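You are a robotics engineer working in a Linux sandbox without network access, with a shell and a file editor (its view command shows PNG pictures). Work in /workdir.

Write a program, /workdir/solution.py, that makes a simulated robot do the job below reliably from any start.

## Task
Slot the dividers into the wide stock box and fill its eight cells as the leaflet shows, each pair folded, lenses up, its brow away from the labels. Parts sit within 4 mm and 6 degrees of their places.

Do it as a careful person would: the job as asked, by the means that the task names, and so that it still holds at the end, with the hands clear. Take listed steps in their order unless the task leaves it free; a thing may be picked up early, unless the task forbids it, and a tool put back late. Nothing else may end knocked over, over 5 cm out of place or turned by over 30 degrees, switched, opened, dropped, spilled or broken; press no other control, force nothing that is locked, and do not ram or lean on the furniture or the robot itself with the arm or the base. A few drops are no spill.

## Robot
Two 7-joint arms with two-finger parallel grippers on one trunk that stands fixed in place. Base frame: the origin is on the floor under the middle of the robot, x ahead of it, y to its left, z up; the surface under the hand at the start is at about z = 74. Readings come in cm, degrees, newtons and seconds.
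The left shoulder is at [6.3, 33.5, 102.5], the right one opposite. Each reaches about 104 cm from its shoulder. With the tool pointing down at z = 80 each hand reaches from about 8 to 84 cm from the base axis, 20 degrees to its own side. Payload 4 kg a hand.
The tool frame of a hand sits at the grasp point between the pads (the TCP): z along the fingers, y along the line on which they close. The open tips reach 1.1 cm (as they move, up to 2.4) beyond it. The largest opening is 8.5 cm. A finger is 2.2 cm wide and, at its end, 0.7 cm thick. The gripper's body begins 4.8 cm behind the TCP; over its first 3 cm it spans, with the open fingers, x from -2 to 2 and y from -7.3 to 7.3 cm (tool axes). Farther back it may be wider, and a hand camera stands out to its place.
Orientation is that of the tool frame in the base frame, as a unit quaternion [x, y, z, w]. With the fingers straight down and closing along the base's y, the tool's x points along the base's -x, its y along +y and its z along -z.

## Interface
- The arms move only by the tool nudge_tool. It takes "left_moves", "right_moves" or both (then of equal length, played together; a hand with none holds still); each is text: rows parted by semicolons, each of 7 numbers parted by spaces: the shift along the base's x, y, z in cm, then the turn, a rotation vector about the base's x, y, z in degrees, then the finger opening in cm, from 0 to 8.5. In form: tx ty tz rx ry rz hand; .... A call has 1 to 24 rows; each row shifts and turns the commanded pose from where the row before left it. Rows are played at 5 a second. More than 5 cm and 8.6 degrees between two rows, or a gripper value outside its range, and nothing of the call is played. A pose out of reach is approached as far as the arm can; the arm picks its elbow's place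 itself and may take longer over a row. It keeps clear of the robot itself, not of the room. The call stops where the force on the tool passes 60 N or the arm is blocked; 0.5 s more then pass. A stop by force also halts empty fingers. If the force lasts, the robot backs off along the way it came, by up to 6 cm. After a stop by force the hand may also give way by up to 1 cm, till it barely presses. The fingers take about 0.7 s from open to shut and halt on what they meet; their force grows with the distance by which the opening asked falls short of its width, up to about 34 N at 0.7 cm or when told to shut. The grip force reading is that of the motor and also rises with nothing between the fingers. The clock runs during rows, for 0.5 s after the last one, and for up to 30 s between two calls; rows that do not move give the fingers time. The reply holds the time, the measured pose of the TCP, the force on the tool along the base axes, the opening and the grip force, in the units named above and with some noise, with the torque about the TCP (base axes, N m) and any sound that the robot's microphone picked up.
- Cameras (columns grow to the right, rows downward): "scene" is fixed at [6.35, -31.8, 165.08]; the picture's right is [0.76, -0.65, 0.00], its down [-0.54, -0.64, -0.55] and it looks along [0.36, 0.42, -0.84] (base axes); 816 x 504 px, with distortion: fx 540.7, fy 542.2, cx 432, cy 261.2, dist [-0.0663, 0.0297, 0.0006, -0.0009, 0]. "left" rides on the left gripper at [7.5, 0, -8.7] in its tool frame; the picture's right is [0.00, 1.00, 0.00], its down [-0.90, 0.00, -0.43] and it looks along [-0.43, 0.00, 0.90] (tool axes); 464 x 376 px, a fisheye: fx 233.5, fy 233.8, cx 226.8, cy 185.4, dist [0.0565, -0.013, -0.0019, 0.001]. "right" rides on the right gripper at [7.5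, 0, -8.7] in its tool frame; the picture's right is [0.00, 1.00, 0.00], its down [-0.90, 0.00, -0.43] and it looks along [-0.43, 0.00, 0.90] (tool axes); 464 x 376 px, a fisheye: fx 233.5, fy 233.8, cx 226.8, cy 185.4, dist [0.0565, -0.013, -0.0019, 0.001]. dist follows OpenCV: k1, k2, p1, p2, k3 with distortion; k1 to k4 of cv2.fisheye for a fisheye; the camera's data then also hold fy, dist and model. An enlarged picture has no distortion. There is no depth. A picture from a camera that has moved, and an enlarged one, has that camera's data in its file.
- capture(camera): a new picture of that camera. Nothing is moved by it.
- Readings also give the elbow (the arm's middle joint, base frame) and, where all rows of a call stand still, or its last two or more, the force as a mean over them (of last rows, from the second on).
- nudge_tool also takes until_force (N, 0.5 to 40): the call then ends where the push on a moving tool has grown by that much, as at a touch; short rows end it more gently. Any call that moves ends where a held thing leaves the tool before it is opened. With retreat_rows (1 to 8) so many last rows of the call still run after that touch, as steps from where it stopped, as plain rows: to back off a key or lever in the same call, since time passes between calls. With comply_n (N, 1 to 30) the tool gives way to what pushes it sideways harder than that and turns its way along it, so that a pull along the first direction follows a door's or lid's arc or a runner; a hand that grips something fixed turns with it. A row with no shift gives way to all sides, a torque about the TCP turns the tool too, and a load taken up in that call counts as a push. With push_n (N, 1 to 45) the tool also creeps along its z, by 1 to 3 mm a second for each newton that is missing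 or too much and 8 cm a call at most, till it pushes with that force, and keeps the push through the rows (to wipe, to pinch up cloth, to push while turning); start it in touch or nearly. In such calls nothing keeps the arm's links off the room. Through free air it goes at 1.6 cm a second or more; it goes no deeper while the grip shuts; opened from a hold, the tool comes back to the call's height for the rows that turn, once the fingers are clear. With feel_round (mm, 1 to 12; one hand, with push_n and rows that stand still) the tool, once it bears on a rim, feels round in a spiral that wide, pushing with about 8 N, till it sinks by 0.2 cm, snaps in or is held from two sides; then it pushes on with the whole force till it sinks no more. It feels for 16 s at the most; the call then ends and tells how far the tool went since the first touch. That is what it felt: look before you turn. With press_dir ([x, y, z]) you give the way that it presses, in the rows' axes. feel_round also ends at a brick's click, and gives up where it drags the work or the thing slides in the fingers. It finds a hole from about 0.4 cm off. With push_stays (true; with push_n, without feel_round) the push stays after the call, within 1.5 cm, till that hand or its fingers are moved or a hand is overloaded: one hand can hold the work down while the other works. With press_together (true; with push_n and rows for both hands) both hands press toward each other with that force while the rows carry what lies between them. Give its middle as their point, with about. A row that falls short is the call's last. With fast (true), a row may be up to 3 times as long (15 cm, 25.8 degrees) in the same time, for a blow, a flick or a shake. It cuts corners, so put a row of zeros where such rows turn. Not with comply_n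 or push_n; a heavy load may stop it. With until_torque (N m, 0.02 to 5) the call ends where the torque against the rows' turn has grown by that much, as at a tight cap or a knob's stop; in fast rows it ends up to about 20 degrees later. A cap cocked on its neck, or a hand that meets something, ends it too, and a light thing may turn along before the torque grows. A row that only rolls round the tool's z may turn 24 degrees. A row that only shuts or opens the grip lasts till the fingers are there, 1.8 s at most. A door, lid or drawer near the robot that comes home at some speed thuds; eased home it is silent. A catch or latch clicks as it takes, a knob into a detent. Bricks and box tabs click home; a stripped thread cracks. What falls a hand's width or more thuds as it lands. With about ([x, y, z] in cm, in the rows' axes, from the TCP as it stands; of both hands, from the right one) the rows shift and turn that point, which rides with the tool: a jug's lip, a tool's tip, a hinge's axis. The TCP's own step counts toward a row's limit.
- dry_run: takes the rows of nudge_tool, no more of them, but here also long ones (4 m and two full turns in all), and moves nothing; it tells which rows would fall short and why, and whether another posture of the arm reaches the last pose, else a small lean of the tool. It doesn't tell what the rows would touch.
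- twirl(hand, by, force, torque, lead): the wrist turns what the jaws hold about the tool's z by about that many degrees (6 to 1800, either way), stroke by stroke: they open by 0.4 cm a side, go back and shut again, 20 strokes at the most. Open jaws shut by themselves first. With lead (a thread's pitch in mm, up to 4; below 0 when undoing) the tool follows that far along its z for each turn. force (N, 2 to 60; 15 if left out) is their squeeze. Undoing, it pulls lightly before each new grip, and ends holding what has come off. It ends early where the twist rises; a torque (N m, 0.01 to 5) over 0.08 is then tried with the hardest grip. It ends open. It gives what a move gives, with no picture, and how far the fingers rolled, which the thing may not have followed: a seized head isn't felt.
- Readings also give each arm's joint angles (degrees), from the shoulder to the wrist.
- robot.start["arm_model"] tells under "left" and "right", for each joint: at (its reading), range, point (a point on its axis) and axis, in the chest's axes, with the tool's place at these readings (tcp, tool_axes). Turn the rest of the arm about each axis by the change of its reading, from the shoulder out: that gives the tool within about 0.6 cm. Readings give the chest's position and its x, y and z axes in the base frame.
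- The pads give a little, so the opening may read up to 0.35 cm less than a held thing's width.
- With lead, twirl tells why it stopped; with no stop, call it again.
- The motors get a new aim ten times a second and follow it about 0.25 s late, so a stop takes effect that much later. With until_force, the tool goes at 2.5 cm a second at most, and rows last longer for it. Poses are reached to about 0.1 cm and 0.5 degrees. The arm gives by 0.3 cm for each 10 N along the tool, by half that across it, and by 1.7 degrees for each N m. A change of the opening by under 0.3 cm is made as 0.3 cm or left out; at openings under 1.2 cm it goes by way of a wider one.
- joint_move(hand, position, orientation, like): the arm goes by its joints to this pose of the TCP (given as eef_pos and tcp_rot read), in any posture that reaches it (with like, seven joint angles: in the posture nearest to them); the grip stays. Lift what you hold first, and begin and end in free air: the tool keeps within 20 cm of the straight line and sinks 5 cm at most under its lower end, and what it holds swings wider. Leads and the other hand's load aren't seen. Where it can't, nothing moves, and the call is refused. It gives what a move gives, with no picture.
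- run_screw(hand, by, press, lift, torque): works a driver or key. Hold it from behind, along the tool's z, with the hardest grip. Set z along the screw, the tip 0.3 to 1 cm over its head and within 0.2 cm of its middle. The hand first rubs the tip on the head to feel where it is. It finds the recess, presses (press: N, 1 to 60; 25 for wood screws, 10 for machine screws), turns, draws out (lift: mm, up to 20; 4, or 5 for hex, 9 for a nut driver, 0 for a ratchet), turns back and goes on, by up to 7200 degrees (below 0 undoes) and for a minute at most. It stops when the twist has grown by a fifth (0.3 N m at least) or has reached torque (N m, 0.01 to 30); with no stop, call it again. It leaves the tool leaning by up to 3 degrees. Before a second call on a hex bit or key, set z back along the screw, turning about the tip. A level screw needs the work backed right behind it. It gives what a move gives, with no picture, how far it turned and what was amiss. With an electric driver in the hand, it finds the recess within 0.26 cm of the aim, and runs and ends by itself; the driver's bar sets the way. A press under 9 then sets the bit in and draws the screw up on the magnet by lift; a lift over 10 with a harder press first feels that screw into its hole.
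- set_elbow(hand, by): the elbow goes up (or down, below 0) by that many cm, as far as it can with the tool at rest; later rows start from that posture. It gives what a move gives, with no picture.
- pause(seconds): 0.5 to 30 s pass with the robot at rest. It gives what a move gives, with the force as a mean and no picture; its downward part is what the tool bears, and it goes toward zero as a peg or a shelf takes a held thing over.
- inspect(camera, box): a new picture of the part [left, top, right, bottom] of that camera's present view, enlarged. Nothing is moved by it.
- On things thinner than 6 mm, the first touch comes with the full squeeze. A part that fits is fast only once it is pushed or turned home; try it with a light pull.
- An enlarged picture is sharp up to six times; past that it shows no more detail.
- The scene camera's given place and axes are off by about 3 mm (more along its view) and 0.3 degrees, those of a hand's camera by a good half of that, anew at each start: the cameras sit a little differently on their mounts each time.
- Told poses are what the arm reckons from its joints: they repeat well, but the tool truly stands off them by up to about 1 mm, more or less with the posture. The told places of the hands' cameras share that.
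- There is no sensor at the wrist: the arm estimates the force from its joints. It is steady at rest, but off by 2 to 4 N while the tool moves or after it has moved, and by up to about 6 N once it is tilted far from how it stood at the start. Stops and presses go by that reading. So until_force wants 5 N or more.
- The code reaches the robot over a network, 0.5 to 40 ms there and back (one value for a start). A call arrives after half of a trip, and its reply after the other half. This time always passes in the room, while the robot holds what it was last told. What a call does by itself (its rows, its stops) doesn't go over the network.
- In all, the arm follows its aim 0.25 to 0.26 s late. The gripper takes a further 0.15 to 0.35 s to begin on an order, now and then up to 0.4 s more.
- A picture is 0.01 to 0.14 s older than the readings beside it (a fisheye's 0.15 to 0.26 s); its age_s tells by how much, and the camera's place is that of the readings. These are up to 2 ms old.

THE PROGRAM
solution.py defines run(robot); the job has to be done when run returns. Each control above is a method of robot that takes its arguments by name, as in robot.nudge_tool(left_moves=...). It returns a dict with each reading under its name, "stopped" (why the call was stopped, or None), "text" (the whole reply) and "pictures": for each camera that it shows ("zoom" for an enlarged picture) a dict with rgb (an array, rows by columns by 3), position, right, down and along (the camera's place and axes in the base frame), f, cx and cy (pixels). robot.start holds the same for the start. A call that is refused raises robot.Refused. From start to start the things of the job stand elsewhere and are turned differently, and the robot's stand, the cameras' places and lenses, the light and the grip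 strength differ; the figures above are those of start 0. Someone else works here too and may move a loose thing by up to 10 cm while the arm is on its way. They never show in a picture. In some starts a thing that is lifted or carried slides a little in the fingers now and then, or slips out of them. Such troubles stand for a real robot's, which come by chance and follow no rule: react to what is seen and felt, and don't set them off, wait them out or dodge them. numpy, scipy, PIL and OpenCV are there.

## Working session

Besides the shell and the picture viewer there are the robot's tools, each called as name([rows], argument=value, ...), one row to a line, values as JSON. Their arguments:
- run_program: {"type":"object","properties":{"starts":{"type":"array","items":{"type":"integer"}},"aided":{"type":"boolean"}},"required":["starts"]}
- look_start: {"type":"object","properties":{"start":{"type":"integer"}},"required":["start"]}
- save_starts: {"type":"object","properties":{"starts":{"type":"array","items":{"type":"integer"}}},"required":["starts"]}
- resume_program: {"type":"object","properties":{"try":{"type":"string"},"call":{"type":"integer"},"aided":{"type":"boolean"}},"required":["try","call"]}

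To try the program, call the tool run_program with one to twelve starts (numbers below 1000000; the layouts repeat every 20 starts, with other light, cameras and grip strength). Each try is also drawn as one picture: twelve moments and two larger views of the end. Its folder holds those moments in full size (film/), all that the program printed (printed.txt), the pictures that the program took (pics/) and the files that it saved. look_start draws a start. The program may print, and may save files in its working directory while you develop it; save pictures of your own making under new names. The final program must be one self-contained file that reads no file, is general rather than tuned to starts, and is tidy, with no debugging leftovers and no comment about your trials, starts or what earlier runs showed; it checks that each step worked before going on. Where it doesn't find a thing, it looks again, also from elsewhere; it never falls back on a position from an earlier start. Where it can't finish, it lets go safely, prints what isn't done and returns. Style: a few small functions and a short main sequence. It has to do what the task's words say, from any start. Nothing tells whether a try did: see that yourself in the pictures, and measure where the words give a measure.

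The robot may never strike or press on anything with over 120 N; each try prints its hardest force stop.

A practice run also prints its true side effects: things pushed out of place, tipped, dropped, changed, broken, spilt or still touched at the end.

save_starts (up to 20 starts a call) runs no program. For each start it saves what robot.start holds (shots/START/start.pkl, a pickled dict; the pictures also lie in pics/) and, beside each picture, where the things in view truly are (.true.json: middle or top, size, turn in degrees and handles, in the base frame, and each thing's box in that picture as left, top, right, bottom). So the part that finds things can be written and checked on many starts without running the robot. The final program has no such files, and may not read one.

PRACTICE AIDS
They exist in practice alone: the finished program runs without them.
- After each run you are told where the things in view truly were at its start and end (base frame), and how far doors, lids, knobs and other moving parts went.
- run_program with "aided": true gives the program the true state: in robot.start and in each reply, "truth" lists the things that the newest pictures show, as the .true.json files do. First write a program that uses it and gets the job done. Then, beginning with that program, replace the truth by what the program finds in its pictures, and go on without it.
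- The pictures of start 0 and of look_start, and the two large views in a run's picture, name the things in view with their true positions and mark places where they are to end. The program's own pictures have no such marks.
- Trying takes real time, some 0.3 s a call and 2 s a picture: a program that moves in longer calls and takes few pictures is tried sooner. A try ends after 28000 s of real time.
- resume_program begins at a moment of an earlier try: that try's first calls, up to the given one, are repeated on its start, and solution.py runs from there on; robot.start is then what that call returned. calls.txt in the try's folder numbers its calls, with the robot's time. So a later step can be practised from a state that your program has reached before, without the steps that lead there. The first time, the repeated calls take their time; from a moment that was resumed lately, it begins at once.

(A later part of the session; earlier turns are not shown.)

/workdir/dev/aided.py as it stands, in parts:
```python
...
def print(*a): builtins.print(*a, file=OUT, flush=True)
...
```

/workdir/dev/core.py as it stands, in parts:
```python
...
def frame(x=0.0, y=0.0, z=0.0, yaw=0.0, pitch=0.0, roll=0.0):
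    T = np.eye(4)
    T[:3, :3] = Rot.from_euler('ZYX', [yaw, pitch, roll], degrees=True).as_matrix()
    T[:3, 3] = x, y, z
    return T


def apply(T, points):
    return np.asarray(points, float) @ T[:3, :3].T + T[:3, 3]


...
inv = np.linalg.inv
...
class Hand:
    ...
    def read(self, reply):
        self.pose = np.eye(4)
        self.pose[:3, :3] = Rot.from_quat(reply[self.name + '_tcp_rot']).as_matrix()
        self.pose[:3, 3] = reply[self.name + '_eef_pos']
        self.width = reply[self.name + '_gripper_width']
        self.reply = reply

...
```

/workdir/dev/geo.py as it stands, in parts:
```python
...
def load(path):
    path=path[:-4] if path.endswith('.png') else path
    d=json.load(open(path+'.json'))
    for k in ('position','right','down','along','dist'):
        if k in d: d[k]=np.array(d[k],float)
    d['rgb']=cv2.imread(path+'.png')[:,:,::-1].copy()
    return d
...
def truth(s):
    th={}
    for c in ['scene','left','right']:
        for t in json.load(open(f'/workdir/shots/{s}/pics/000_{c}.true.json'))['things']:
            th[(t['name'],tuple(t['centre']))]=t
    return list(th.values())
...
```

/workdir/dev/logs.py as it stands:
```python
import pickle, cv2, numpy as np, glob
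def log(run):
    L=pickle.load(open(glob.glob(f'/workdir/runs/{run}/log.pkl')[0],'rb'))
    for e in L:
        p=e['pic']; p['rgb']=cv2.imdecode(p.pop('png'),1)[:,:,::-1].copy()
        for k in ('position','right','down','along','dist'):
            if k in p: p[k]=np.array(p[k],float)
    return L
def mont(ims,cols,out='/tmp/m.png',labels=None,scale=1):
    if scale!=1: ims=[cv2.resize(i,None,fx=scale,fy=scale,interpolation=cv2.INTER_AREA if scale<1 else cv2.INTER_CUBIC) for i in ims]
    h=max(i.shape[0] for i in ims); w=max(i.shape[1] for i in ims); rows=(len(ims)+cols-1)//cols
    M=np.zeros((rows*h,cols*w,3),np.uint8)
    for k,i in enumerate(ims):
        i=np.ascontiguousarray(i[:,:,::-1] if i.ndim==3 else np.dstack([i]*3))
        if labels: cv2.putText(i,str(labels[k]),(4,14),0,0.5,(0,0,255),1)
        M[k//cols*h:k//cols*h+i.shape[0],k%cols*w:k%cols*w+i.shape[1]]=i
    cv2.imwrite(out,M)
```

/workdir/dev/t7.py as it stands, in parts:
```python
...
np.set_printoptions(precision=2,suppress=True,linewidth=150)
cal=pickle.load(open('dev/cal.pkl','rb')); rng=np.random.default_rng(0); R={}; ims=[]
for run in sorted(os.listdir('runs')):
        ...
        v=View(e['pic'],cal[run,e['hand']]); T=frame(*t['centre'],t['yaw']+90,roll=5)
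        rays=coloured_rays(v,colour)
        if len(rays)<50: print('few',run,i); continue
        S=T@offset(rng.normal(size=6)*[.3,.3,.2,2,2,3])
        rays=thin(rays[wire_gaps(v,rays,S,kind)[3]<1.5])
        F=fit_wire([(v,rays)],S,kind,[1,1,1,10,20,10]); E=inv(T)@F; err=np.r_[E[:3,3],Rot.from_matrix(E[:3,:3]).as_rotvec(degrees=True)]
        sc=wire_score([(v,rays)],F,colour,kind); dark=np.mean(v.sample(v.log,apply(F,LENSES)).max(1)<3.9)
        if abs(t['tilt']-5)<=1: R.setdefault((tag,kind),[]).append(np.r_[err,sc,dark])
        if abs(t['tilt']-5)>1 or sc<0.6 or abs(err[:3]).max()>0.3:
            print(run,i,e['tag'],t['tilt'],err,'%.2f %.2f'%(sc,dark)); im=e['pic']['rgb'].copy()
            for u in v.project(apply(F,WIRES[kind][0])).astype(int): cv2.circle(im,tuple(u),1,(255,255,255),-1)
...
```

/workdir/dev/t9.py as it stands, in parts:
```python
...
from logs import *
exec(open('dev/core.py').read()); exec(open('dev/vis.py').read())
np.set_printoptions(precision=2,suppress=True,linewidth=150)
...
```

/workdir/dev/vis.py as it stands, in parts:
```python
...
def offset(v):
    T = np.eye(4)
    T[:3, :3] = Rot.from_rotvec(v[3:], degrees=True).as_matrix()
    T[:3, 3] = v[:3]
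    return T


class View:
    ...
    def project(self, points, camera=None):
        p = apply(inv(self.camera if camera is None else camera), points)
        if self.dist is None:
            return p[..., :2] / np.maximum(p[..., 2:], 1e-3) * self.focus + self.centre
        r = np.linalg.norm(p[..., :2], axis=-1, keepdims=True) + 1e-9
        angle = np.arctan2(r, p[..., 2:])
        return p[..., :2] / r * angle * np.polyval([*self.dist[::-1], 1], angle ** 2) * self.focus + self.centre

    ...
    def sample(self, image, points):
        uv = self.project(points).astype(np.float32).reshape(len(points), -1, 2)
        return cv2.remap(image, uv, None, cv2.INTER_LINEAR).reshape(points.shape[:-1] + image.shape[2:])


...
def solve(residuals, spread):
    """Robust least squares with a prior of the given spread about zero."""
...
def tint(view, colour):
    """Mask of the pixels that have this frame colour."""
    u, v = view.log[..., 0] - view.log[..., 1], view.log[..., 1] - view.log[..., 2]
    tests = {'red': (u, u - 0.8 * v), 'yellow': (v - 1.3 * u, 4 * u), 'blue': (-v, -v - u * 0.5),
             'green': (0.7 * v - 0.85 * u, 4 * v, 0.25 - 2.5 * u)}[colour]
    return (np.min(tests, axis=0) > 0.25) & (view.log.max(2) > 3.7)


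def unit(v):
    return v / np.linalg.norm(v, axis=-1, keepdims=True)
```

```bash
cd /workdir; cat > dev/gl.py <<'E'


def wire(kind):
    """A folded pair as balls (x toward the brow, z out of the lenses): rows of x, y, z, radius, is of the front."""
    scale = np.array([1.0 if kind == 'sunglasses' else 0.79, 1, 1, 1])
    rim = [(1.35, 5.87, .32, .27), (.05, 5.89, .32, .17), (-1.24, 5.53, .31, .16), (-1.9, 4.77, .36, .16),
           (-2.08, 3.37, .46, .16), (-1.89, 1.92, .55, .16), (-1.16, 1.21, .57, .16), (0, .92, .57, .17),
           (1.28, .96, .64, .28), (1.98, 1.76, .6, .31), (2.1, 3.5, .52, .31), (1.97, 5, .36, .32)]
    front = [[(1.42, 6.77, -.12, .26), *rim, rim[0]], [(.66, .85, .57, .19), (1.02, 0, .67, .28)]]
    lines = [line * scale * [1, side, 1, 1] for line in front for side in (1, -1)]
    lines.append(np.r_[[(1.48, 6.59, -.46, .23), (1.38, .57, -.56, .19)] * scale, [(.8, -2.66, -.61, .16), (-1.3, -5.6, -.61, .17)]])
    lines.append(np.r_[[(1.53, -6.53, -.52, .24), (1.41, -.45, -1.05, .17)] * scale, [(.8, 2.56, -1.44, .14), (-1.34, 5.53, -1.65, .2)]])
    return np.array([[*ball, i < 4] for i, line in enumerate(lines) for a, b in zip(line, line[1:])
                     for ball in np.linspace(a, b, round(np.linalg.norm(b - a) / 0.12), endpoint=False)])


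WIRES = {kind: wire(kind) for kind in ('sunglasses', 'reading glasses')}
LENSES = np.array([[x, y * side, 0.4] for x in (-0.7, 0, 0.7) for y in (2.4, 3.4, 4.4) for side in (1, -1)])


def outline(view, colour):
    """Rays through the border of all that has this colour."""
    mask = tint(view, colour)
    border = np.r_[np.argwhere(mask[1:] != mask[:-1]) + [0.5, 0], np.argwhere(mask[:, 1:] != mask[:, :-1]) + [0, 0.5]]
    return view.rays(border[:, ::-1])


def thin(rays, n=500):
    return rays[np.linspace(0, len(rays) - 1, min(n, len(rays))).astype(int)]


def wire_gaps(view, rays, T, kind):
    """For each ray: the middle of the nearest ball of the pair, the direction to it and the gap to its skin."""
    balls = WIRES[kind]
    eye, rays = apply(inv(T), view.camera[:3, 3]), rays @ T[:3, :3]
    near = cKDTree(unit(balls[:, :3] - eye)).query(rays, 5)[1]
    aside = balls[near, :3] - eye
    aside -= (aside * rays[:, None]).sum(2, keepdims=True) * rays[:, None]
    gaps = np.linalg.norm(aside, axis=2) - balls[near, 3]
    best = np.arange(len(rays)), gaps.argmin(1)
    return balls[near[best], :3], unit(aside[best]), gaps[best]


def fit_wire(sightings, T, kind, spread, coarse=1.5):
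    """Pose of a pair whose outline follows the rays of the sightings, starting from T."""
    v, prior = np.zeros(6), np.diag(np.array(spread, float) ** -2)
    for reach in np.maximum(coarse * 0.8 ** np.arange(16), 0.15):
        stiffness, gradient = prior.copy(), prior @ v
        for view, rays in sightings:
            points, normal, gap = wire_gaps(view, rays, T @ offset(v), kind)
            J = np.c_[normal, np.radians(np.cross(points, normal))]
            weight = 150 / len(rays) / reach ** 2 / (1 + (gap / reach) ** 4)
            stiffness += J.T @ (J * weight[:, None])
            gradient += J.T @ (gap * weight)
        v -= 1.4 * np.linalg.solve(stiffness, gradient)
    return T @ offset(v)


def wire_score(sightings, T, colour, kind):
    """Between 0 and 1: how well the pose explains the outline and the colour covers its front, in the worst view."""
    front = apply(T, WIRES[kind][WIRES[kind][:, 4] > 0, :3])
    scores = []
    for view, rays in sightings:
        explained = np.mean(np.exp(-(wire_gaps(view, rays, T, kind)[2] / 0.15) ** 2))
        covered = view.sample(tint(view, colour).astype(np.float32), front)
        visible = np.maximum(view.sample(view.clear, front), covered)
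        scores.append(explained * covered.sum() / max(visible.sum(), 0.4 * len(front)))
    return min(scores)
E
sed -i 's/coloured_rays/outline/; s/kind)\[3\]/kind)[2]/; s/sc<0.6/sc<0.55/' dev/t7.py; time python dev/t7.py | tail -42
```

```text
012_start0 43 lifted blue sunglasses 5 [ 0.33 -0.15  0.12  0.03 14.16 -0.42] 0.41 1.00Traceback (most recent call last):
  File "/workdir/dev/t7.py", line 23, in <module>
    for u in v.project(apply(F,WIRES[kind][0])).astype(int): cv2.circle(im,tuple(u),1,(255,255,255),-1)
                       ~~~~~^^^^^^^^^^^^^^^^^^
  File "<string>", line 17, in apply
ValueError: matmul: Input operand 1 has a mismatch in its core dimension 0, with gufunc signature (n?,k),(k,m?)->(n?,m?) (size 3 is different from 5)

real	0m0.732s
user	0m0.855s
sys	0m0.079s
```

```bash
cd /workdir; sed -i 's/WIRES\[kind\]\[0\]/WIRES[kind][::2,:3]/' dev/t7.py; sed -i "s/print(run,i,e\['tag'\],t\['tilt'\],err,'%.2f %.2f'%(sc,dark));/NB=globals().get('NB',0)+1; NB<16 and print(run,i,e['tag'],t['tilt'],err,'%.2f %.2f'%(sc,dark));/" dev/t7.py; time python dev/t7.py | tail -42
```

```text
012_start0 43 lifted blue sunglasses 5 [ 0.33 -0.15  0.12  0.03 14.16 -0.42] 0.41 1.00
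012_start0 49 carriedwide green sunglasses 4 [ 0.97  0.46  1.53  3.85 -7.19  2.67] 0.31 0.94
012_start0 50 carried green sunglasses 4 [ 1.    0.45  1.62  5.08 -7.79  1.43] 0.37 0.94
012_start0 53 lifted yellow sunglasses 8 [ 0.05 -0.09  0.11 -0.53  5.66  0.1 ] 0.82 1.00
012_start0 54 carriedwide yellow sunglasses 8 [ 0.06 -0.08  0.17  0.17  9.39 -0.03] 0.87 1.00
012_start0 55 carried yellow sunglasses 8 [ 0.03 -0.1   0.17  0.38 11.33 -0.19] 0.80 1.00
012_start0 65 carried blue reading glasses 4 [ 0.17  0.03  0.35  1.99  1.65 -1.17] 0.66 0.00
012_start0 68 lifted green reading glasses 1 [-0.02 -0.04 -0.02 -4.01  1.17  0.38] 0.84 0.00
012_start0 69 carriedwide green reading glasses 1 [ 0.02 -0.1  -0.02 -5.02  3.24 -0.12] 0.77 0.00
012_start0 70 carried green reading glasses 1 [ 0.33  0.1   0.76  1.09  3.76 -1.79] 0.54 0.00
012_start0 74 carriedwide yellow reading glasses 4 [ 0.24  0.03  0.39  1.23 -0.8  -0.46] 0.61 0.00
012_start0 75 carried yellow reading glasses 4 [ 0.33  0.06  0.57  2.55 -3.36 -1.48] 0.62 0.00
012_start0 79 carriedwide red reading glasses 1 [ 0.07 -0.05  0.09 -3.5  -0.49 -0.76] 0.75 0.00
012_start0 80 carried red reading glasses 1 [ 0.03 -0.11  0.06 -3.51  0.14 -0.69] 0.73 0.00
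012_start1 52 carried green sunglasses 5 [ 0.24  0.05  0.4   1.68 -0.55 -0.8 ] 0.69 1.00
('after', 'reading glasses') 34 [-0.02 -0.03  0.09 -0.25 -0.67 -0.11  0.78  0.  ] [0.12 0.07 0.21 0.95 1.47 0.54 0.07 0.  ] [0.52 0.  ] 0.0
('after', 'sunglasses') 39 [ 0.01  0.01  0.19 -0.17 -1.99 -0.32  0.78  1.  ] [0.12 0.08 0.19 1.   2.88 0.52 0.08 0.  ] [0.39 1.  ] 1.0
('carried', 'reading glasses') 28 [ 0.15  0.06  0.37  1.2  -1.03 -0.76  0.67  0.  ] [0.34 0.13 0.34 1.75 2.64 1.55 0.1  0.02] [0.48 0.  ] 0.1111111111111111
('carried', 'sunglasses') 36 [ 0.2   0.03  0.34  0.78 -1.18 -0.8   0.69  1.  ] [0.31 0.17 0.46 2.26 3.3  1.62 0.13 0.02] [0.32 0.94] 1.0
('carriedwide', 'reading glasses') 28 [ 0.1   0.02  0.2   0.09  0.05 -0.5   0.73  0.01] [0.28 0.11 0.31 1.9  1.22 1.64 0.12 0.02] [0.43 0.  ] 0.1111111111111111
('carriedwide', 'sunglasses') 36 [ 0.13  0.02  0.22 -0.06 -1.11 -0.47  0.78  1.  ] [0.23 0.11 0.34 1.79 2.52 1.3  0.13 0.01] [0.31 0.94] 1.0
('close', 'reading glasses') 27 [ 0.05 -0.04 -0.01 -0.64  0.11  0.02  0.87  0.  ] [0.12 0.09 0.14 0.28 0.4  0.21 0.02 0.01] [0.8 0. ] 0.05555555555555555
('close', 'sunglasses') 34 [ 0.03 -0.06  0.09 -0.48  0.54 -0.4   0.86  0.99] [0.17 0.18 0.29 1.24 3.06 1.44 0.13 0.06] [0.19 0.67] 1.0
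('hoverzoom', 'reading glasses') 35 [-0.   -0.01  0.02 -0.52  0.33  0.01  0.87  0.  ] [0.11 0.06 0.09 0.32 0.46 0.13 0.03 0.  ] [0.73 0.  ] 0.0
('hoverzoom', 'sunglasses') 43 [ 0.02 -0.01  0.06 -0.56  0.05 -0.1   0.89  1.  ] [0.08 0.06 0.08 0.23 0.62 0.14 0.03 0.  ] [0.79 1.  ] 1.0
('lifted', 'reading glasses') 32 [-0.01 -0.04  0.02 -0.89  0.51 -0.14  0.83  0.  ] [0.09 0.07 0.06 0.5  0.66 0.3  0.04 0.01] [0.71 0.  ] 0.05555555555555555
('lifted', 'sunglasses') 37 [ 0.05 -0.05  0.1  -0.88 -1.01  0.1   0.77  1.  ] [0.13 0.07 0.15 1.34 3.02 1.37 0.09 0.  ] [0.41 1.  ] 1.0
real	0m21.853s
user	0m21.257s
sys	0m0.786s
```

```bash
cd /workdir; sed -i "s/if abs(t\['tilt'\]-5)>1 or sc<0.55 or abs(err\[:3\]).max()>0.3:/if abs(t['tilt']-5)<30 and abs(err[:3]).max()>0.45:/; s/im=e\['pic'\]\['rgb'\].copy()/im=e['pic']['rgb'].copy(); im[tint(v,colour)]=(255,0,255)/; s/cv2.circle(im,tuple(u),1,/cv2.circle(im,tuple(u),0,/" dev/t7.py; python dev/t7.py | head -12
```

```text
012_start0 49 carriedwide green sunglasses 4 [ 0.97  0.46  1.53  3.85 -7.19  2.67] 0.31 0.94
012_start0 50 carried green sunglasses 4 [ 1.    0.45  1.62  5.08 -7.79  1.43] 0.37 0.94
012_start0 70 carried green reading glasses 1 [ 0.33  0.1   0.76  1.09  3.76 -1.79] 0.54 0.00
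012_start0 75 carried yellow reading glasses 4 [ 0.33  0.06  0.57  2.55 -3.36 -1.48] 0.62 0.00
012_start1 61 carriedwide red sunglasses 5 [ 0.59  0.12  0.77  4.19 -0.77 -5.3 ] 0.51 1.00
012_start1 71 carriedwide green reading glasses 4 [ 0.83  0.11  1.05  6.51 -0.89 -7.03] 0.43 0.00
012_start1 77 carried yellow reading glasses 4 [ 0.37  0.15  0.66  2.67 -4.27 -2.21] 0.55 0.00
012_start1 81 carriedwide red reading glasses 5 [-0.96  0.33  0.89  2.36  1.9   3.77] 0.50 0.11
012_start1 82 carried red reading glasses 5 [-1.34  0.57  1.26  3.28  3.52  5.54] 0.48 0.11
013_start10 58 carried green sunglasses 5 [ 0.3   0.16  0.64  2.   -4.   -2.11] 0.64 1.00
013_start10 59 after green sunglasses 5 [ 0.03  0.12  0.47 -0.79 -5.78  0.47] 0.76 1.00
013_start10 88 carried yellow reading glasses 4 [ 0.26  0.06  0.53  2.79 -1.99 -1.06] 0.56 0.00
```

View /tmp/m.png

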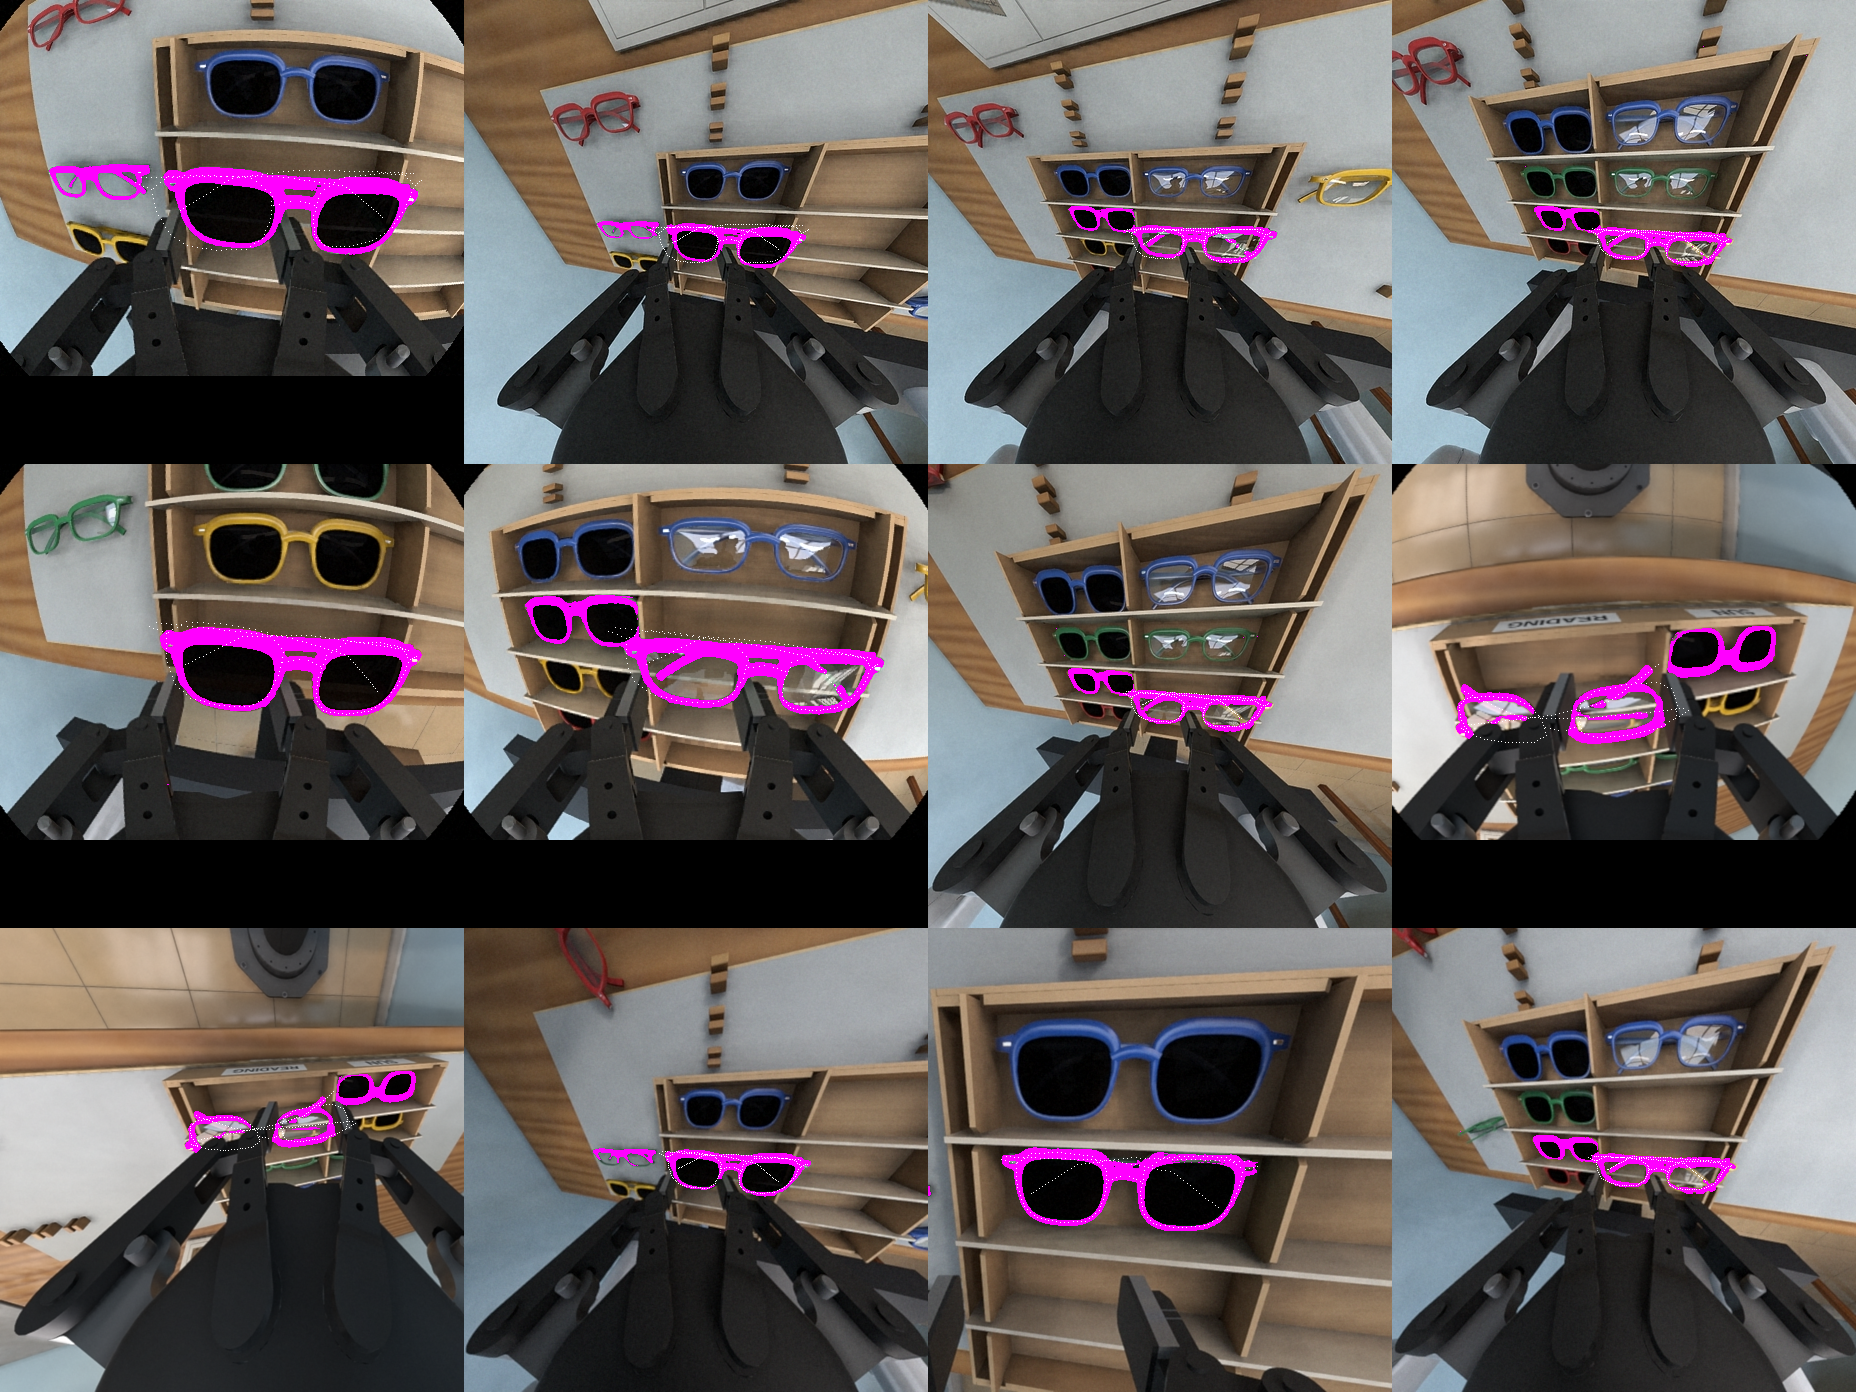

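```bash
cd /workdir; python - <<'E'
s=open('dev/gl.py').read()
a=s.index('def outline'); b=s.index('def wire_score')
s=s[:a]+'''def outline(view, colour):
    """The border of all that has this colour: rows of a ray and the outward direction across it."""
    mask = tint(view, colour)
    border = np.r_[np.argwhere(mask[1:] != mask[:-1]) + [0.5, 0], np.argwhere(mask[:, 1:] != mask[:, :-1]) + [0, 0.5]]
    inward = [ndimage.map_coordinates(slope, border.T, order=1)
              for slope in np.gradient(cv2.GaussianBlur(mask.astype(np.float32), (0, 0), 1.0))]
    rays = view.rays(border[:, ::-1])
    return np.c_[rays, unit(view.rays(border[:, ::-1] - unit(np.c_[inward[1], inward[0]])) - rays)]


def thin(rays, n=500):
    return rays[np.linspace(0, len(rays) - 1, min(n, len(rays))).astype(int)]


def wire_gaps(view, border, T, kind):
    """For each border ray: the ball that would make it, the outward direction, the gap that way and the distance."""
    balls = WIRES[kind]
    eye, rays, out = apply(inv(T), view.camera[:3, 3]), border[:, :3] @ T[:3, :3], border[:, 3:] @ T[:3, :3]
    near = cKDTree(unit(balls[:, :3] - eye)).query(rays - out * 0.22 / np.linalg.norm(eye), 6)[1]
    aside = balls[near, :3] + balls[near, 3:4] * out[:, None] - eye
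    aside -= (aside * rays[:, None]).sum(2, keepdims=True) * rays[:, None]
    distance = np.linalg.norm(aside, axis=2)
    best = np.arange(len(rays)), distance.argmin(1)
    return balls[near[best], :3], out, (aside[best] * out).sum(1), distance[best]


def fit_wire(sightings, T, kind, spread, coarse=1.5):
    """Pose of a pair whose outline follows the borders in the sightings, starting from T."""
    v, prior = np.zeros(6), np.diag(np.array(spread, float) ** -2)
    for reach in np.maximum(coarse * 0.8 ** np.arange(14), 0.2):
        stiffness, gradient = prior.copy(), prior @ v
        for view, border in sightings:
            points, out, gap, distance = wire_gaps(view, border, T @ offset(v), kind)
            J = np.c_[out, np.radians(np.cross(points, out))]
            weight = 200 / len(border) / reach ** 2 / (1 + (distance / reach) ** 4)
            stiffness += J.T @ (J * weight[:, None])
            gradient += J.T @ (gap * weight)
        v -= 1.3 * np.linalg.solve(stiffness, gradient)
    return T @ offset(v)


'''+s[b:].replace("kind)[2] / 0.15","kind)[3] / 0.25")
open('dev/gl.py','w').write(s)
s=open('dev/vis.py').read().replace("return v / np.linalg.norm(v, axis=-1, keepdims=True)","return v / (np.linalg.norm(v, axis=-1, keepdims=True) + 1e-12)")
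open('dev/vis.py','w').write(s)
E
sed -i 's/kind)\[2\]<1.5/kind)[3]<1.5/; s/\[1,1,1,10,20,10\])/[.5,.3,.5,5,15,5],0.7)/' dev/t7.py; time python dev/t7.py | tail -32
```

```text
013_start15 67 close red sunglasses 5 [ 0.18 -0.17  0.5  -1.02 -2.27 -0.  ] 0.90 1.00
013_start15 70 carried red sunglasses 4 [ 0.27 -0.06  0.47  0.06 -5.9  -1.09] 0.80 1.00
013_start19 49 close blue sunglasses 5 [-0.14 -0.34 -0.49  1.04 11.11 -3.33] 0.04 0.11
('after', 'reading glasses') 34 [-0.03 -0.02  0.07 -0.56  1.14 -0.01  0.88  0.  ] [0.11 0.07 0.12 0.41 0.89 0.34 0.04 0.  ] [0.73 0.  ] 0.0
('after', 'sunglasses') 39 [-0.    0.    0.15 -0.81 -1.8   0.12  0.86  1.  ] [0.1  0.07 0.1  0.44 0.95 0.44 0.05 0.  ] [0.75 1.  ] 1.0
('carried', 'reading glasses') 28 [ 0.06 -0.04  0.1  -0.49  0.27 -0.09  0.82  0.  ] [0.1  0.05 0.09 0.46 1.16 0.37 0.05 0.01] [0.74 0.  ] 0.05555555555555555
('carried', 'sunglasses') 36 [ 0.07 -0.03  0.17 -0.42 -1.66 -0.26  0.85  1.  ] [0.09 0.05 0.09 0.42 1.42 0.43 0.03 0.  ] [0.75 1.  ] 1.0
('carriedwide', 'reading glasses') 28 [ 0.06 -0.03  0.06 -0.81  0.19 -0.03  0.85  0.01] [0.09 0.06 0.06 0.39 0.88 0.33 0.06 0.02] [0.57 0.  ] 0.05555555555555555
('carriedwide', 'sunglasses') 36 [ 0.07 -0.01  0.14 -0.74 -1.33 -0.1   0.89  1.  ] [0.07 0.05 0.07 0.32 0.79 0.36 0.05 0.  ] [0.66 1.  ] 1.0
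('close', 'reading glasses') 27 [ 0.06 -0.04  0.01 -0.6  -0.32  0.03  0.92  0.  ] [0.12 0.08 0.13 0.31 0.33 0.19 0.01 0.01] [0.87 0.  ] 0.05555555555555555
('close', 'sunglasses') 34 [ 0.04 -0.04  0.07 -0.64 -0.95 -0.2   0.89  0.97] [0.11 0.09 0.17 0.34 2.2  0.57 0.15 0.15] [0.04 0.11] 1.0
('hoverzoom', 'reading glasses') 35 [-0.   -0.01  0.04 -0.54  0.24 -0.01  0.92  0.  ] [0.11 0.06 0.08 0.34 0.59 0.1  0.02 0.  ] [0.84 0.  ] 0.0
('hoverzoom', 'sunglasses') 43 [ 0.03 -0.01  0.1  -0.64 -0.93  0.    0.92  1.  ] [0.08 0.06 0.08 0.27 0.58 0.25 0.02 0.  ] [0.85 1.  ] 1.0
('lifted', 'reading glasses') 32 [ 0.01 -0.04  0.03 -0.78  0.56 -0.17  0.89  0.  ] [0.08 0.05 0.05 0.55 0.7  0.31 0.02 0.01] [0.82 0.  ] 0.05555555555555555
('lifted', 'sunglasses') 37 [ 0.03 -0.05  0.1  -0.85 -2.99 -0.04  0.88  1.  ] [0.07 0.05 0.08 0.42 0.94 0.38 0.03 0.  ] [0.78 1.  ] 1.0
real	0m22.975s
user	0m22.467s
sys	0m0.704s
```

```bash
cd /workdir; cat >> dev/t7.py <<'E'
for k in sorted(RR): print(k,np.mean(RR[k],0)[:6],len(RR[k]))
E
sed -i "s/^cal=pickle/RR={}; cal=pickle/; s/        if abs(t\['tilt'\]-5)<=1: R.setdefault/        if tag=='hoverzoom': RR.setdefault((run,e['hand'],),[]).append(err)\n&/" dev/t7.py; python dev/t7.py | tail -22; python dev/t1.py | tail -32 | cut -c1-150
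```

```text
('lifted', 'reading glasses') 32 [ 0.01 -0.04  0.03 -0.78  0.56 -0.17  0.89  0.  ] [0.08 0.05 0.05 0.55 0.7  0.31 0.02 0.01] [0.82 0.  ] 0.05555555555555555
('lifted', 'sunglasses') 37 [ 0.03 -0.05  0.1  -0.85 -2.99 -0.04  0.88  1.  ] [0.07 0.05 0.08 0.42 0.94 0.38 0.03 0.  ] [0.78 1.  ] 1.0
('012_start0', 'left') [-0.01 -0.06  0.05 -0.6  -0.52  0.06] 6
('012_start0', 'right') [-0.02 -0.01  0.07 -0.81 -0.45  0.01] 2
('012_start1', 'left') [-0.09  0.03  0.2  -0.54 -0.35  0.08] 2
('012_start1', 'right') [ 0.06 -0.    0.13 -0.51 -0.16 -0.15] 7
('013_start10', 'left') [ 0.08  0.01  0.02 -0.4  -1.25 -0.07] 4
('013_start10', 'right') [-0.07 -0.01  0.05 -0.58 -0.35  0.05] 4
('013_start15', 'left') [ 0.07 -0.    0.08 -0.53 -0.38  0.  ] 4
('013_start15', 'right') [ 0.12 -0.14  0.24 -0.83 -0.2  -0.09] 4
('013_start16', 'left') [ 0.02  0.    0.03 -0.63 -0.02  0.03] 4
('013_start16', 'right') [-0.02  0.01  0.03 -0.71 -0.3  -0.12] 4
('013_start17', 'left') [ 0.    0.02  0.06 -0.51 -0.37 -0.03] 3
('013_start17', 'right') [ 0.01  0.03  0.11 -0.5   0.29 -0.2 ] 4
('013_start18', 'left') [ 0.12  0.05  0.12 -0.45 -0.92  0.06] 2
('013_start19', 'left') [ 0.13  0.01  0.07 -0.54 -1.04  0.02] 6
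('013_start19', 'right') [-0.07 -0.09 -0.06 -0.8  -0.2  -0.09] 3
('013_start4', 'left') [-0.01  0.03  0.02 -0.8  -0.59  0.3 ] 4
('013_start4', 'right') [-0.03 -0.05  0.07 -0.75 -0.12  0.03] 4
('013_start5', 'left') [ 0.09  0.01  0.06 -0.76 -0.28  0.2 ] 4
('013_start5', 'right') [-0.11  0.02  0.07 -0.24 -0.2  -0.01] 4
('013_start7', 'left') [-0.11  0.02  0.04 -0.55 -0.8   0.  ] 3
012_start1 left [-0.03  0.05  0.01 -0.01 -0.   -0.05] 11 0.006 [-0.01 -0.13 -0.2   0.42] [-0.03 -0.02 -0.08  0.29]
012_start1 right [-0.09  0.03  0.21  0.01 -0.02 -0.  ] 11 0.006 [ 0.2   0.08 -0.03  0.13] [ 0.11  0.05 -0.05  0.1 ]
013_start10 left [ 0.03  0.01 -0.38 -0.02  0.   -0.1 ] 12 0.008 [ 0.1   0.25 -0.04  0.11] [ 0.12  0.15 -0.12  0.2 ]
013_start10 right [ 0.08  0.05  0.22  0.02 -0.01 -0.09] 11 0.008 [-0.06  0.11 -0.09  0.12] [-0.02  0.06 -0.09  0.06]
013_start11 left [-0.12  0.22 -0.23 -0.05 -0.01  0.04] 12 0.004 [-0.03 -0.04 -0.17  0.09] [ 0.04 -0.02 -0.03  0.08]
013_start11 right [ 0.02 -0.13  0.29  0.05 -0.02 -0.06] 8 0.012 [0.32 0.17 0.02 0.03] [-0.05  0.13 -0.07  0.04]
013_start15 left [-0.17 -0.04 -0.04 -0.   -0.04 -0.03] 11 0.009 [ 0.2   0.1  -0.06 -0.  ] [ 0.13  0.02 -0.1   0.13]
013_start15 right [-0.03  0.04  0.21 -0.   -0.01 -0.06] 11 0.011 [ 0.24  0.17  0.09 -0.13] [ 0.25  0.    0.08 -0.17]
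013_start16 left [ 0.02 -0.02 -0.26 -0.01  0.01 -0.01] 11 0.003 [ 0.06  0.13 -0.1   0.16] [ 0.06  0.06 -0.04  0.06]
013_start16 right [ 0.04  0.05  0.07 -0.01 -0.   -0.04] 11 0.005 [ 0.08  0.18 -0.11 -0.04] [ 0.08  0.19  0.04 -0.07]
013_start17 left [-0.06  0.13  0.03 -0.02 -0.03 -0.08] 11 0.007 [ 0.02  0.15 -0.15  0.1 ] [ 0.03  0.03 -0.01  0.17]
013_start17 right [-0.18  0.06 -0.25 -0.03 -0.03  0.  ] 12 0.007 [-0.04  0.16 -0.16 -0.03] [0.01 0.07 0.03 0.04]
013_start18 left [ 0.14  0.15 -0.11 -0.03 -0.01 -0.17] 11 0.008 [ 0.13  0.17 -0.05  0.16] [ 0.12  0.13 -0.06  0.26]
013_start18 right [-0.02 -0.13  0.27  0.05 -0.02 -0.06] 10 0.006 [ 0.19 -0.14 -0.32 -0.13] [ 0.1  -0.14 -0.1   0.1 ]
013_start19 left [0.24 0.04 0.19 0.02 0.09 0.11] 12 0.011 [ 0.27  0.06 -0.01  0.14] [ 0.22  0.03 -0.07 -0.02]
013_start19 right [-0.02 -0.06  0.02  0.03  0.02  0.05] 12 0.011 [ 0.08 -0.03 -0.15 -0.1 ] [ 0.08 -0.05 -0.15 -0.14]
013_start2 left [-0.11 -0.17  0.07  0.05 -0.01 -0.02] 12 0.013 [ 0.21 -0.01 -0.43  0.07] [ 0.09  0.09 -0.16  0.13]
013_start2 right [-0.04 -0.22  0.08  0.06 -0.   -0.11] 12 0.011 [ 0.16 -0.1  -0.01  0.18] [ 0.07  0.08 -0.07  0.1 ]
013_start4 left [ 0.11  0.22  0.03 -0.06 -0.   -0.23] 12 0.011 [ 0.14  0.11 -0.16  0.05] [ 0.11  0.06 -0.02  0.03]
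013_start4 right [-0.26  0.2   0.07 -0.04 -0.06 -0.06] 11 0.009 [ 0.09  0.03 -0.15  0.09] [ 0.05  0.05 -0.14  0.01]
013_start5 left [-0.09 -0.15 -0.    0.04 -0.01 -0.04] 12 0.005 [ 0.12  0.07 -0.02  0.19] [ 0.14  0.01 -0.05  0.4 ]
013_start5 right [ 0.25 -0.02  0.19  0.01  0.1   0.05] 12 0.006 [ 0.03 -0.03 -0.04  0.18] [0.03 0.03 0.07 0.12]
013_start6 left [-0.03 -0.24 -0.15  0.04 -0.04 -0.16] 11 0.009 [ 0.03 -0.03 -0.27 -0.06] [ 0.1   0.04 -0.11  0.32]
013_start6 right [-0.01 -0.09 -0.2  -0.    0.04  0.1 ] 11 0.008 [ 0.08  0.3  -0.05 -0.09] [ 0.07  0.18 -0.09  0.05]
013_start7 left [-0.09 -0.11 -0.08  0.02 -0.01 -0.01] 10 0.005 [-0.05  0.31 -0.09  0.11] [-0.11  0.15 -0.07  0.11]
013_start7 right [ 0.22 -0.08 -0.04  0.02  0.04 -0.07] 10 0.006 [ 0.11  0.11 -0.06 -0.08] [ 0.04  0.06 -0.16 -0.09]
[-0.001 -0.008  0.     0.004  0.001 -0.037] [0.122 0.121 0.178 0.03  0.036 0.077]
[-0.002  0.016 -0.006 -0.005  0.007  0.007  0.009 -0.005 -0.001 -0.001
 -0.002  0.005]
[[ 0.104  0.085 -0.101  0.065]
 [ 0.071  0.052 -0.063  0.085]] [[0.096 0.117 0.108 0.118]
 [0.072 0.071 0.061 0.128]]
```

```bash
cd /workdir; cat > dev/s2.py <<'E'
import sys; sys.path.insert(0,'dev')
from logs import *; from geo import *
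print({(t['name'][-10:],tuple(t['size'])) for s in range(20) for t in truth(s) if 'size' in t})
for f in ('core','vis','gl'): exec(open(f'dev/{f}.py').read())
np.set_printoptions(precision=2,suppress=True,linewidth=150)
cal=pickle.load(open('dev/cal.pkl','rb')); ims=[]; run='013_start15'
L=log(run)
print({(t['name'],tuple(t['size']),tuple(t['centre']),t['yaw'],t['tilt'],tuple(t['foot_top_z'])) for e in L[:20] for t in e['truth'] if 'leaflet' in t['name']})
for i in (66,67,70,84,85,88):
    e=L[i]; tag,name=e['tag'].split(' ',1); t=[t for t in e['truth'] if t['name']==name][0]; colour,kind=name.split(' ',1)
    v=View(e['pic'],cal[run,e['hand']]); T=frame(*t['centre'],t['yaw']+90,roll=4.5)
    rays=outline(v,colour); rays=thin(rays[wire_gaps(v,rays,T,kind)[3]<1.5])
    F=fit_wire([(v,rays)],T,kind,[.5,.3,.5,5,15,5],.7); print(e['tag'],(inv(T)@F)[:3,3],e['pic']['age_s'])
    im=e['pic']['rgb'].copy(); m=tint(v,colour); im[m]=im[m]*.6+100
    uv=v.project(apply(F,WIRES[kind][:,:3])); c=uv.mean(0); s=800/(np.ptp(uv[:,0])+40)
    M=np.array([[s,0,400-s*c[0]],[0,s,170-s*c[1]]]); im=cv2.warpAffine(im,M,(800,340),flags=cv2.INTER_CUBIC)
    for u in (uv*s+M[:,2]).astype(int): cv2.circle(im,tuple(u),1,(255,0,255),-1)
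    for u in (v.project(apply(T,WIRES[kind][:,:3]))*s+M[:,2]).astype(int): cv2.circle(im,tuple(u),1,(0,255,0),-1)
    ims.append(im)
mont(ims,2)
E
python dev/s2.py
```

```text
{('wn divider', (23.9, 0.3, 4.2)), ('sunglasses', (13.7, 4.4, 1.6)), ('te divider', (32.9, 0.3, 4.2)), ('ng glasses', (13.7, 3.5, 1.6))}
set()
hoverzoom red sunglasses [ 0.13 -0.16  0.27] 0.217
close red sunglasses [ 0.19 -0.17  0.5 ] 0.21
carried red sunglasses [ 0.27 -0.07  0.45] 0.218
hoverzoom yellow reading glasses [ 0.15 -0.14  0.24] 0.235
close yellow reading glasses [ 0.25 -0.19  0.3 ] 0.238
carried yellow reading glasses [ 0.22 -0.06  0.35] 0.225
```

View /tmp/m.png

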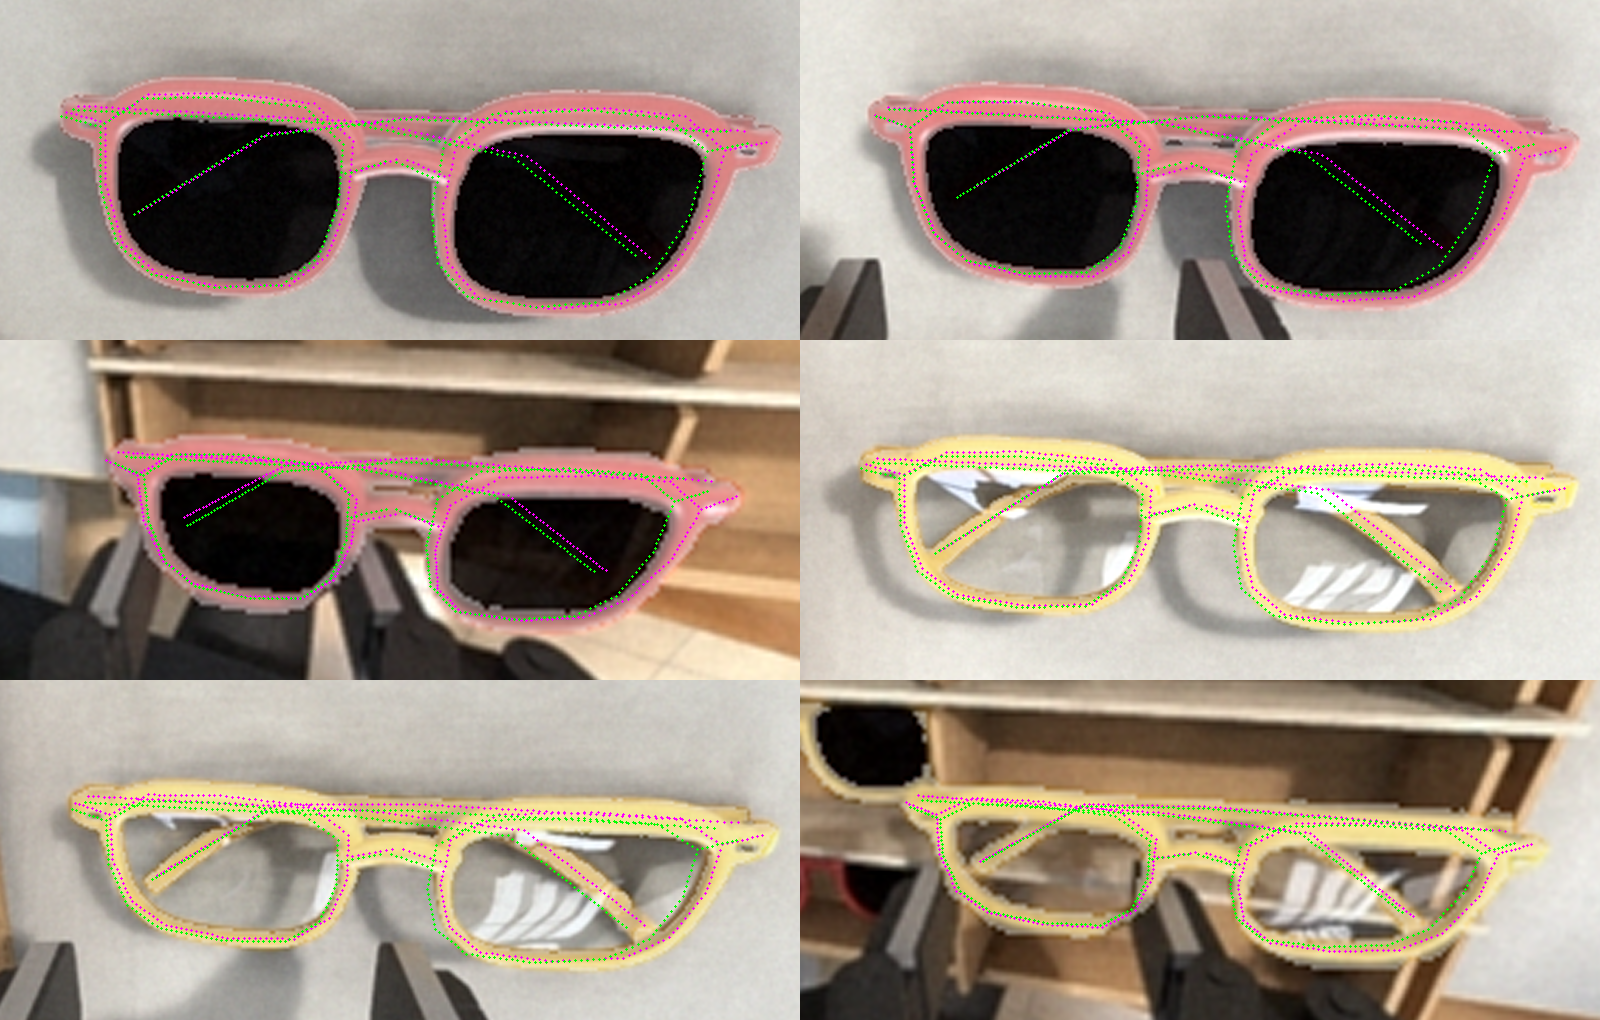

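```bash
cd /workdir; cat > dev/s2.py <<'E'
import sys; sys.path.insert(0,'dev')
from logs import *; from geo import *
for f in ('core','vis','gl'): exec(open(f'dev/{f}.py').read())
np.set_printoptions(precision=2,suppress=True,linewidth=150)
cal=pickle.load(open('dev/cal.pkl','rb')); ims=[]
for run,hand in (('013_start15','right'),('013_start15','left'),('013_start16','right'),('012_start1','left')):
    e=[e for e in log(run) if e['tag']=='calib' and e['hand']==hand][-1]
    v=View(e['pic'],cal[run,hand]); print(run,hand,e['width'],apply(inv(e['tool']),v.told[:3,3]),e['pic']['f'])
    for s in (1,-1):
        P=PADS[PADS[:,1]*s>0]; pts=np.vstack([P[:,:3]+P[:,3:6]*t for t in (-1,0,1)])
        uv=v.project(apply(e['tool'],pts)); c=uv.mean(0); k=5
        M=np.array([[k,0,220-k*c[0]],[0,k,250-k*c[1]]]); im=cv2.warpAffine(e['pic']['rgb'],M,(440,500),flags=cv2.INTER_CUBIC)
        for u in (uv*k+M[:,2]).astype(int): cv2.circle(im,tuple(u),1,(255,0,255),-1)
        ims.append(im)
mont(ims,4)
E
python dev/s2.py
```

```text
013_start15 right 8.53 [ 7.58  0.04 -8.73] 233.5
013_start15 left 8.53 [ 7.57  0.01 -8.66] 233.5
013_start16 right 8.51 [ 7.61  0.01 -8.7 ] 233.5
012_start1 left 8.51 [ 7.55  0.07 -8.61] 233.5
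```

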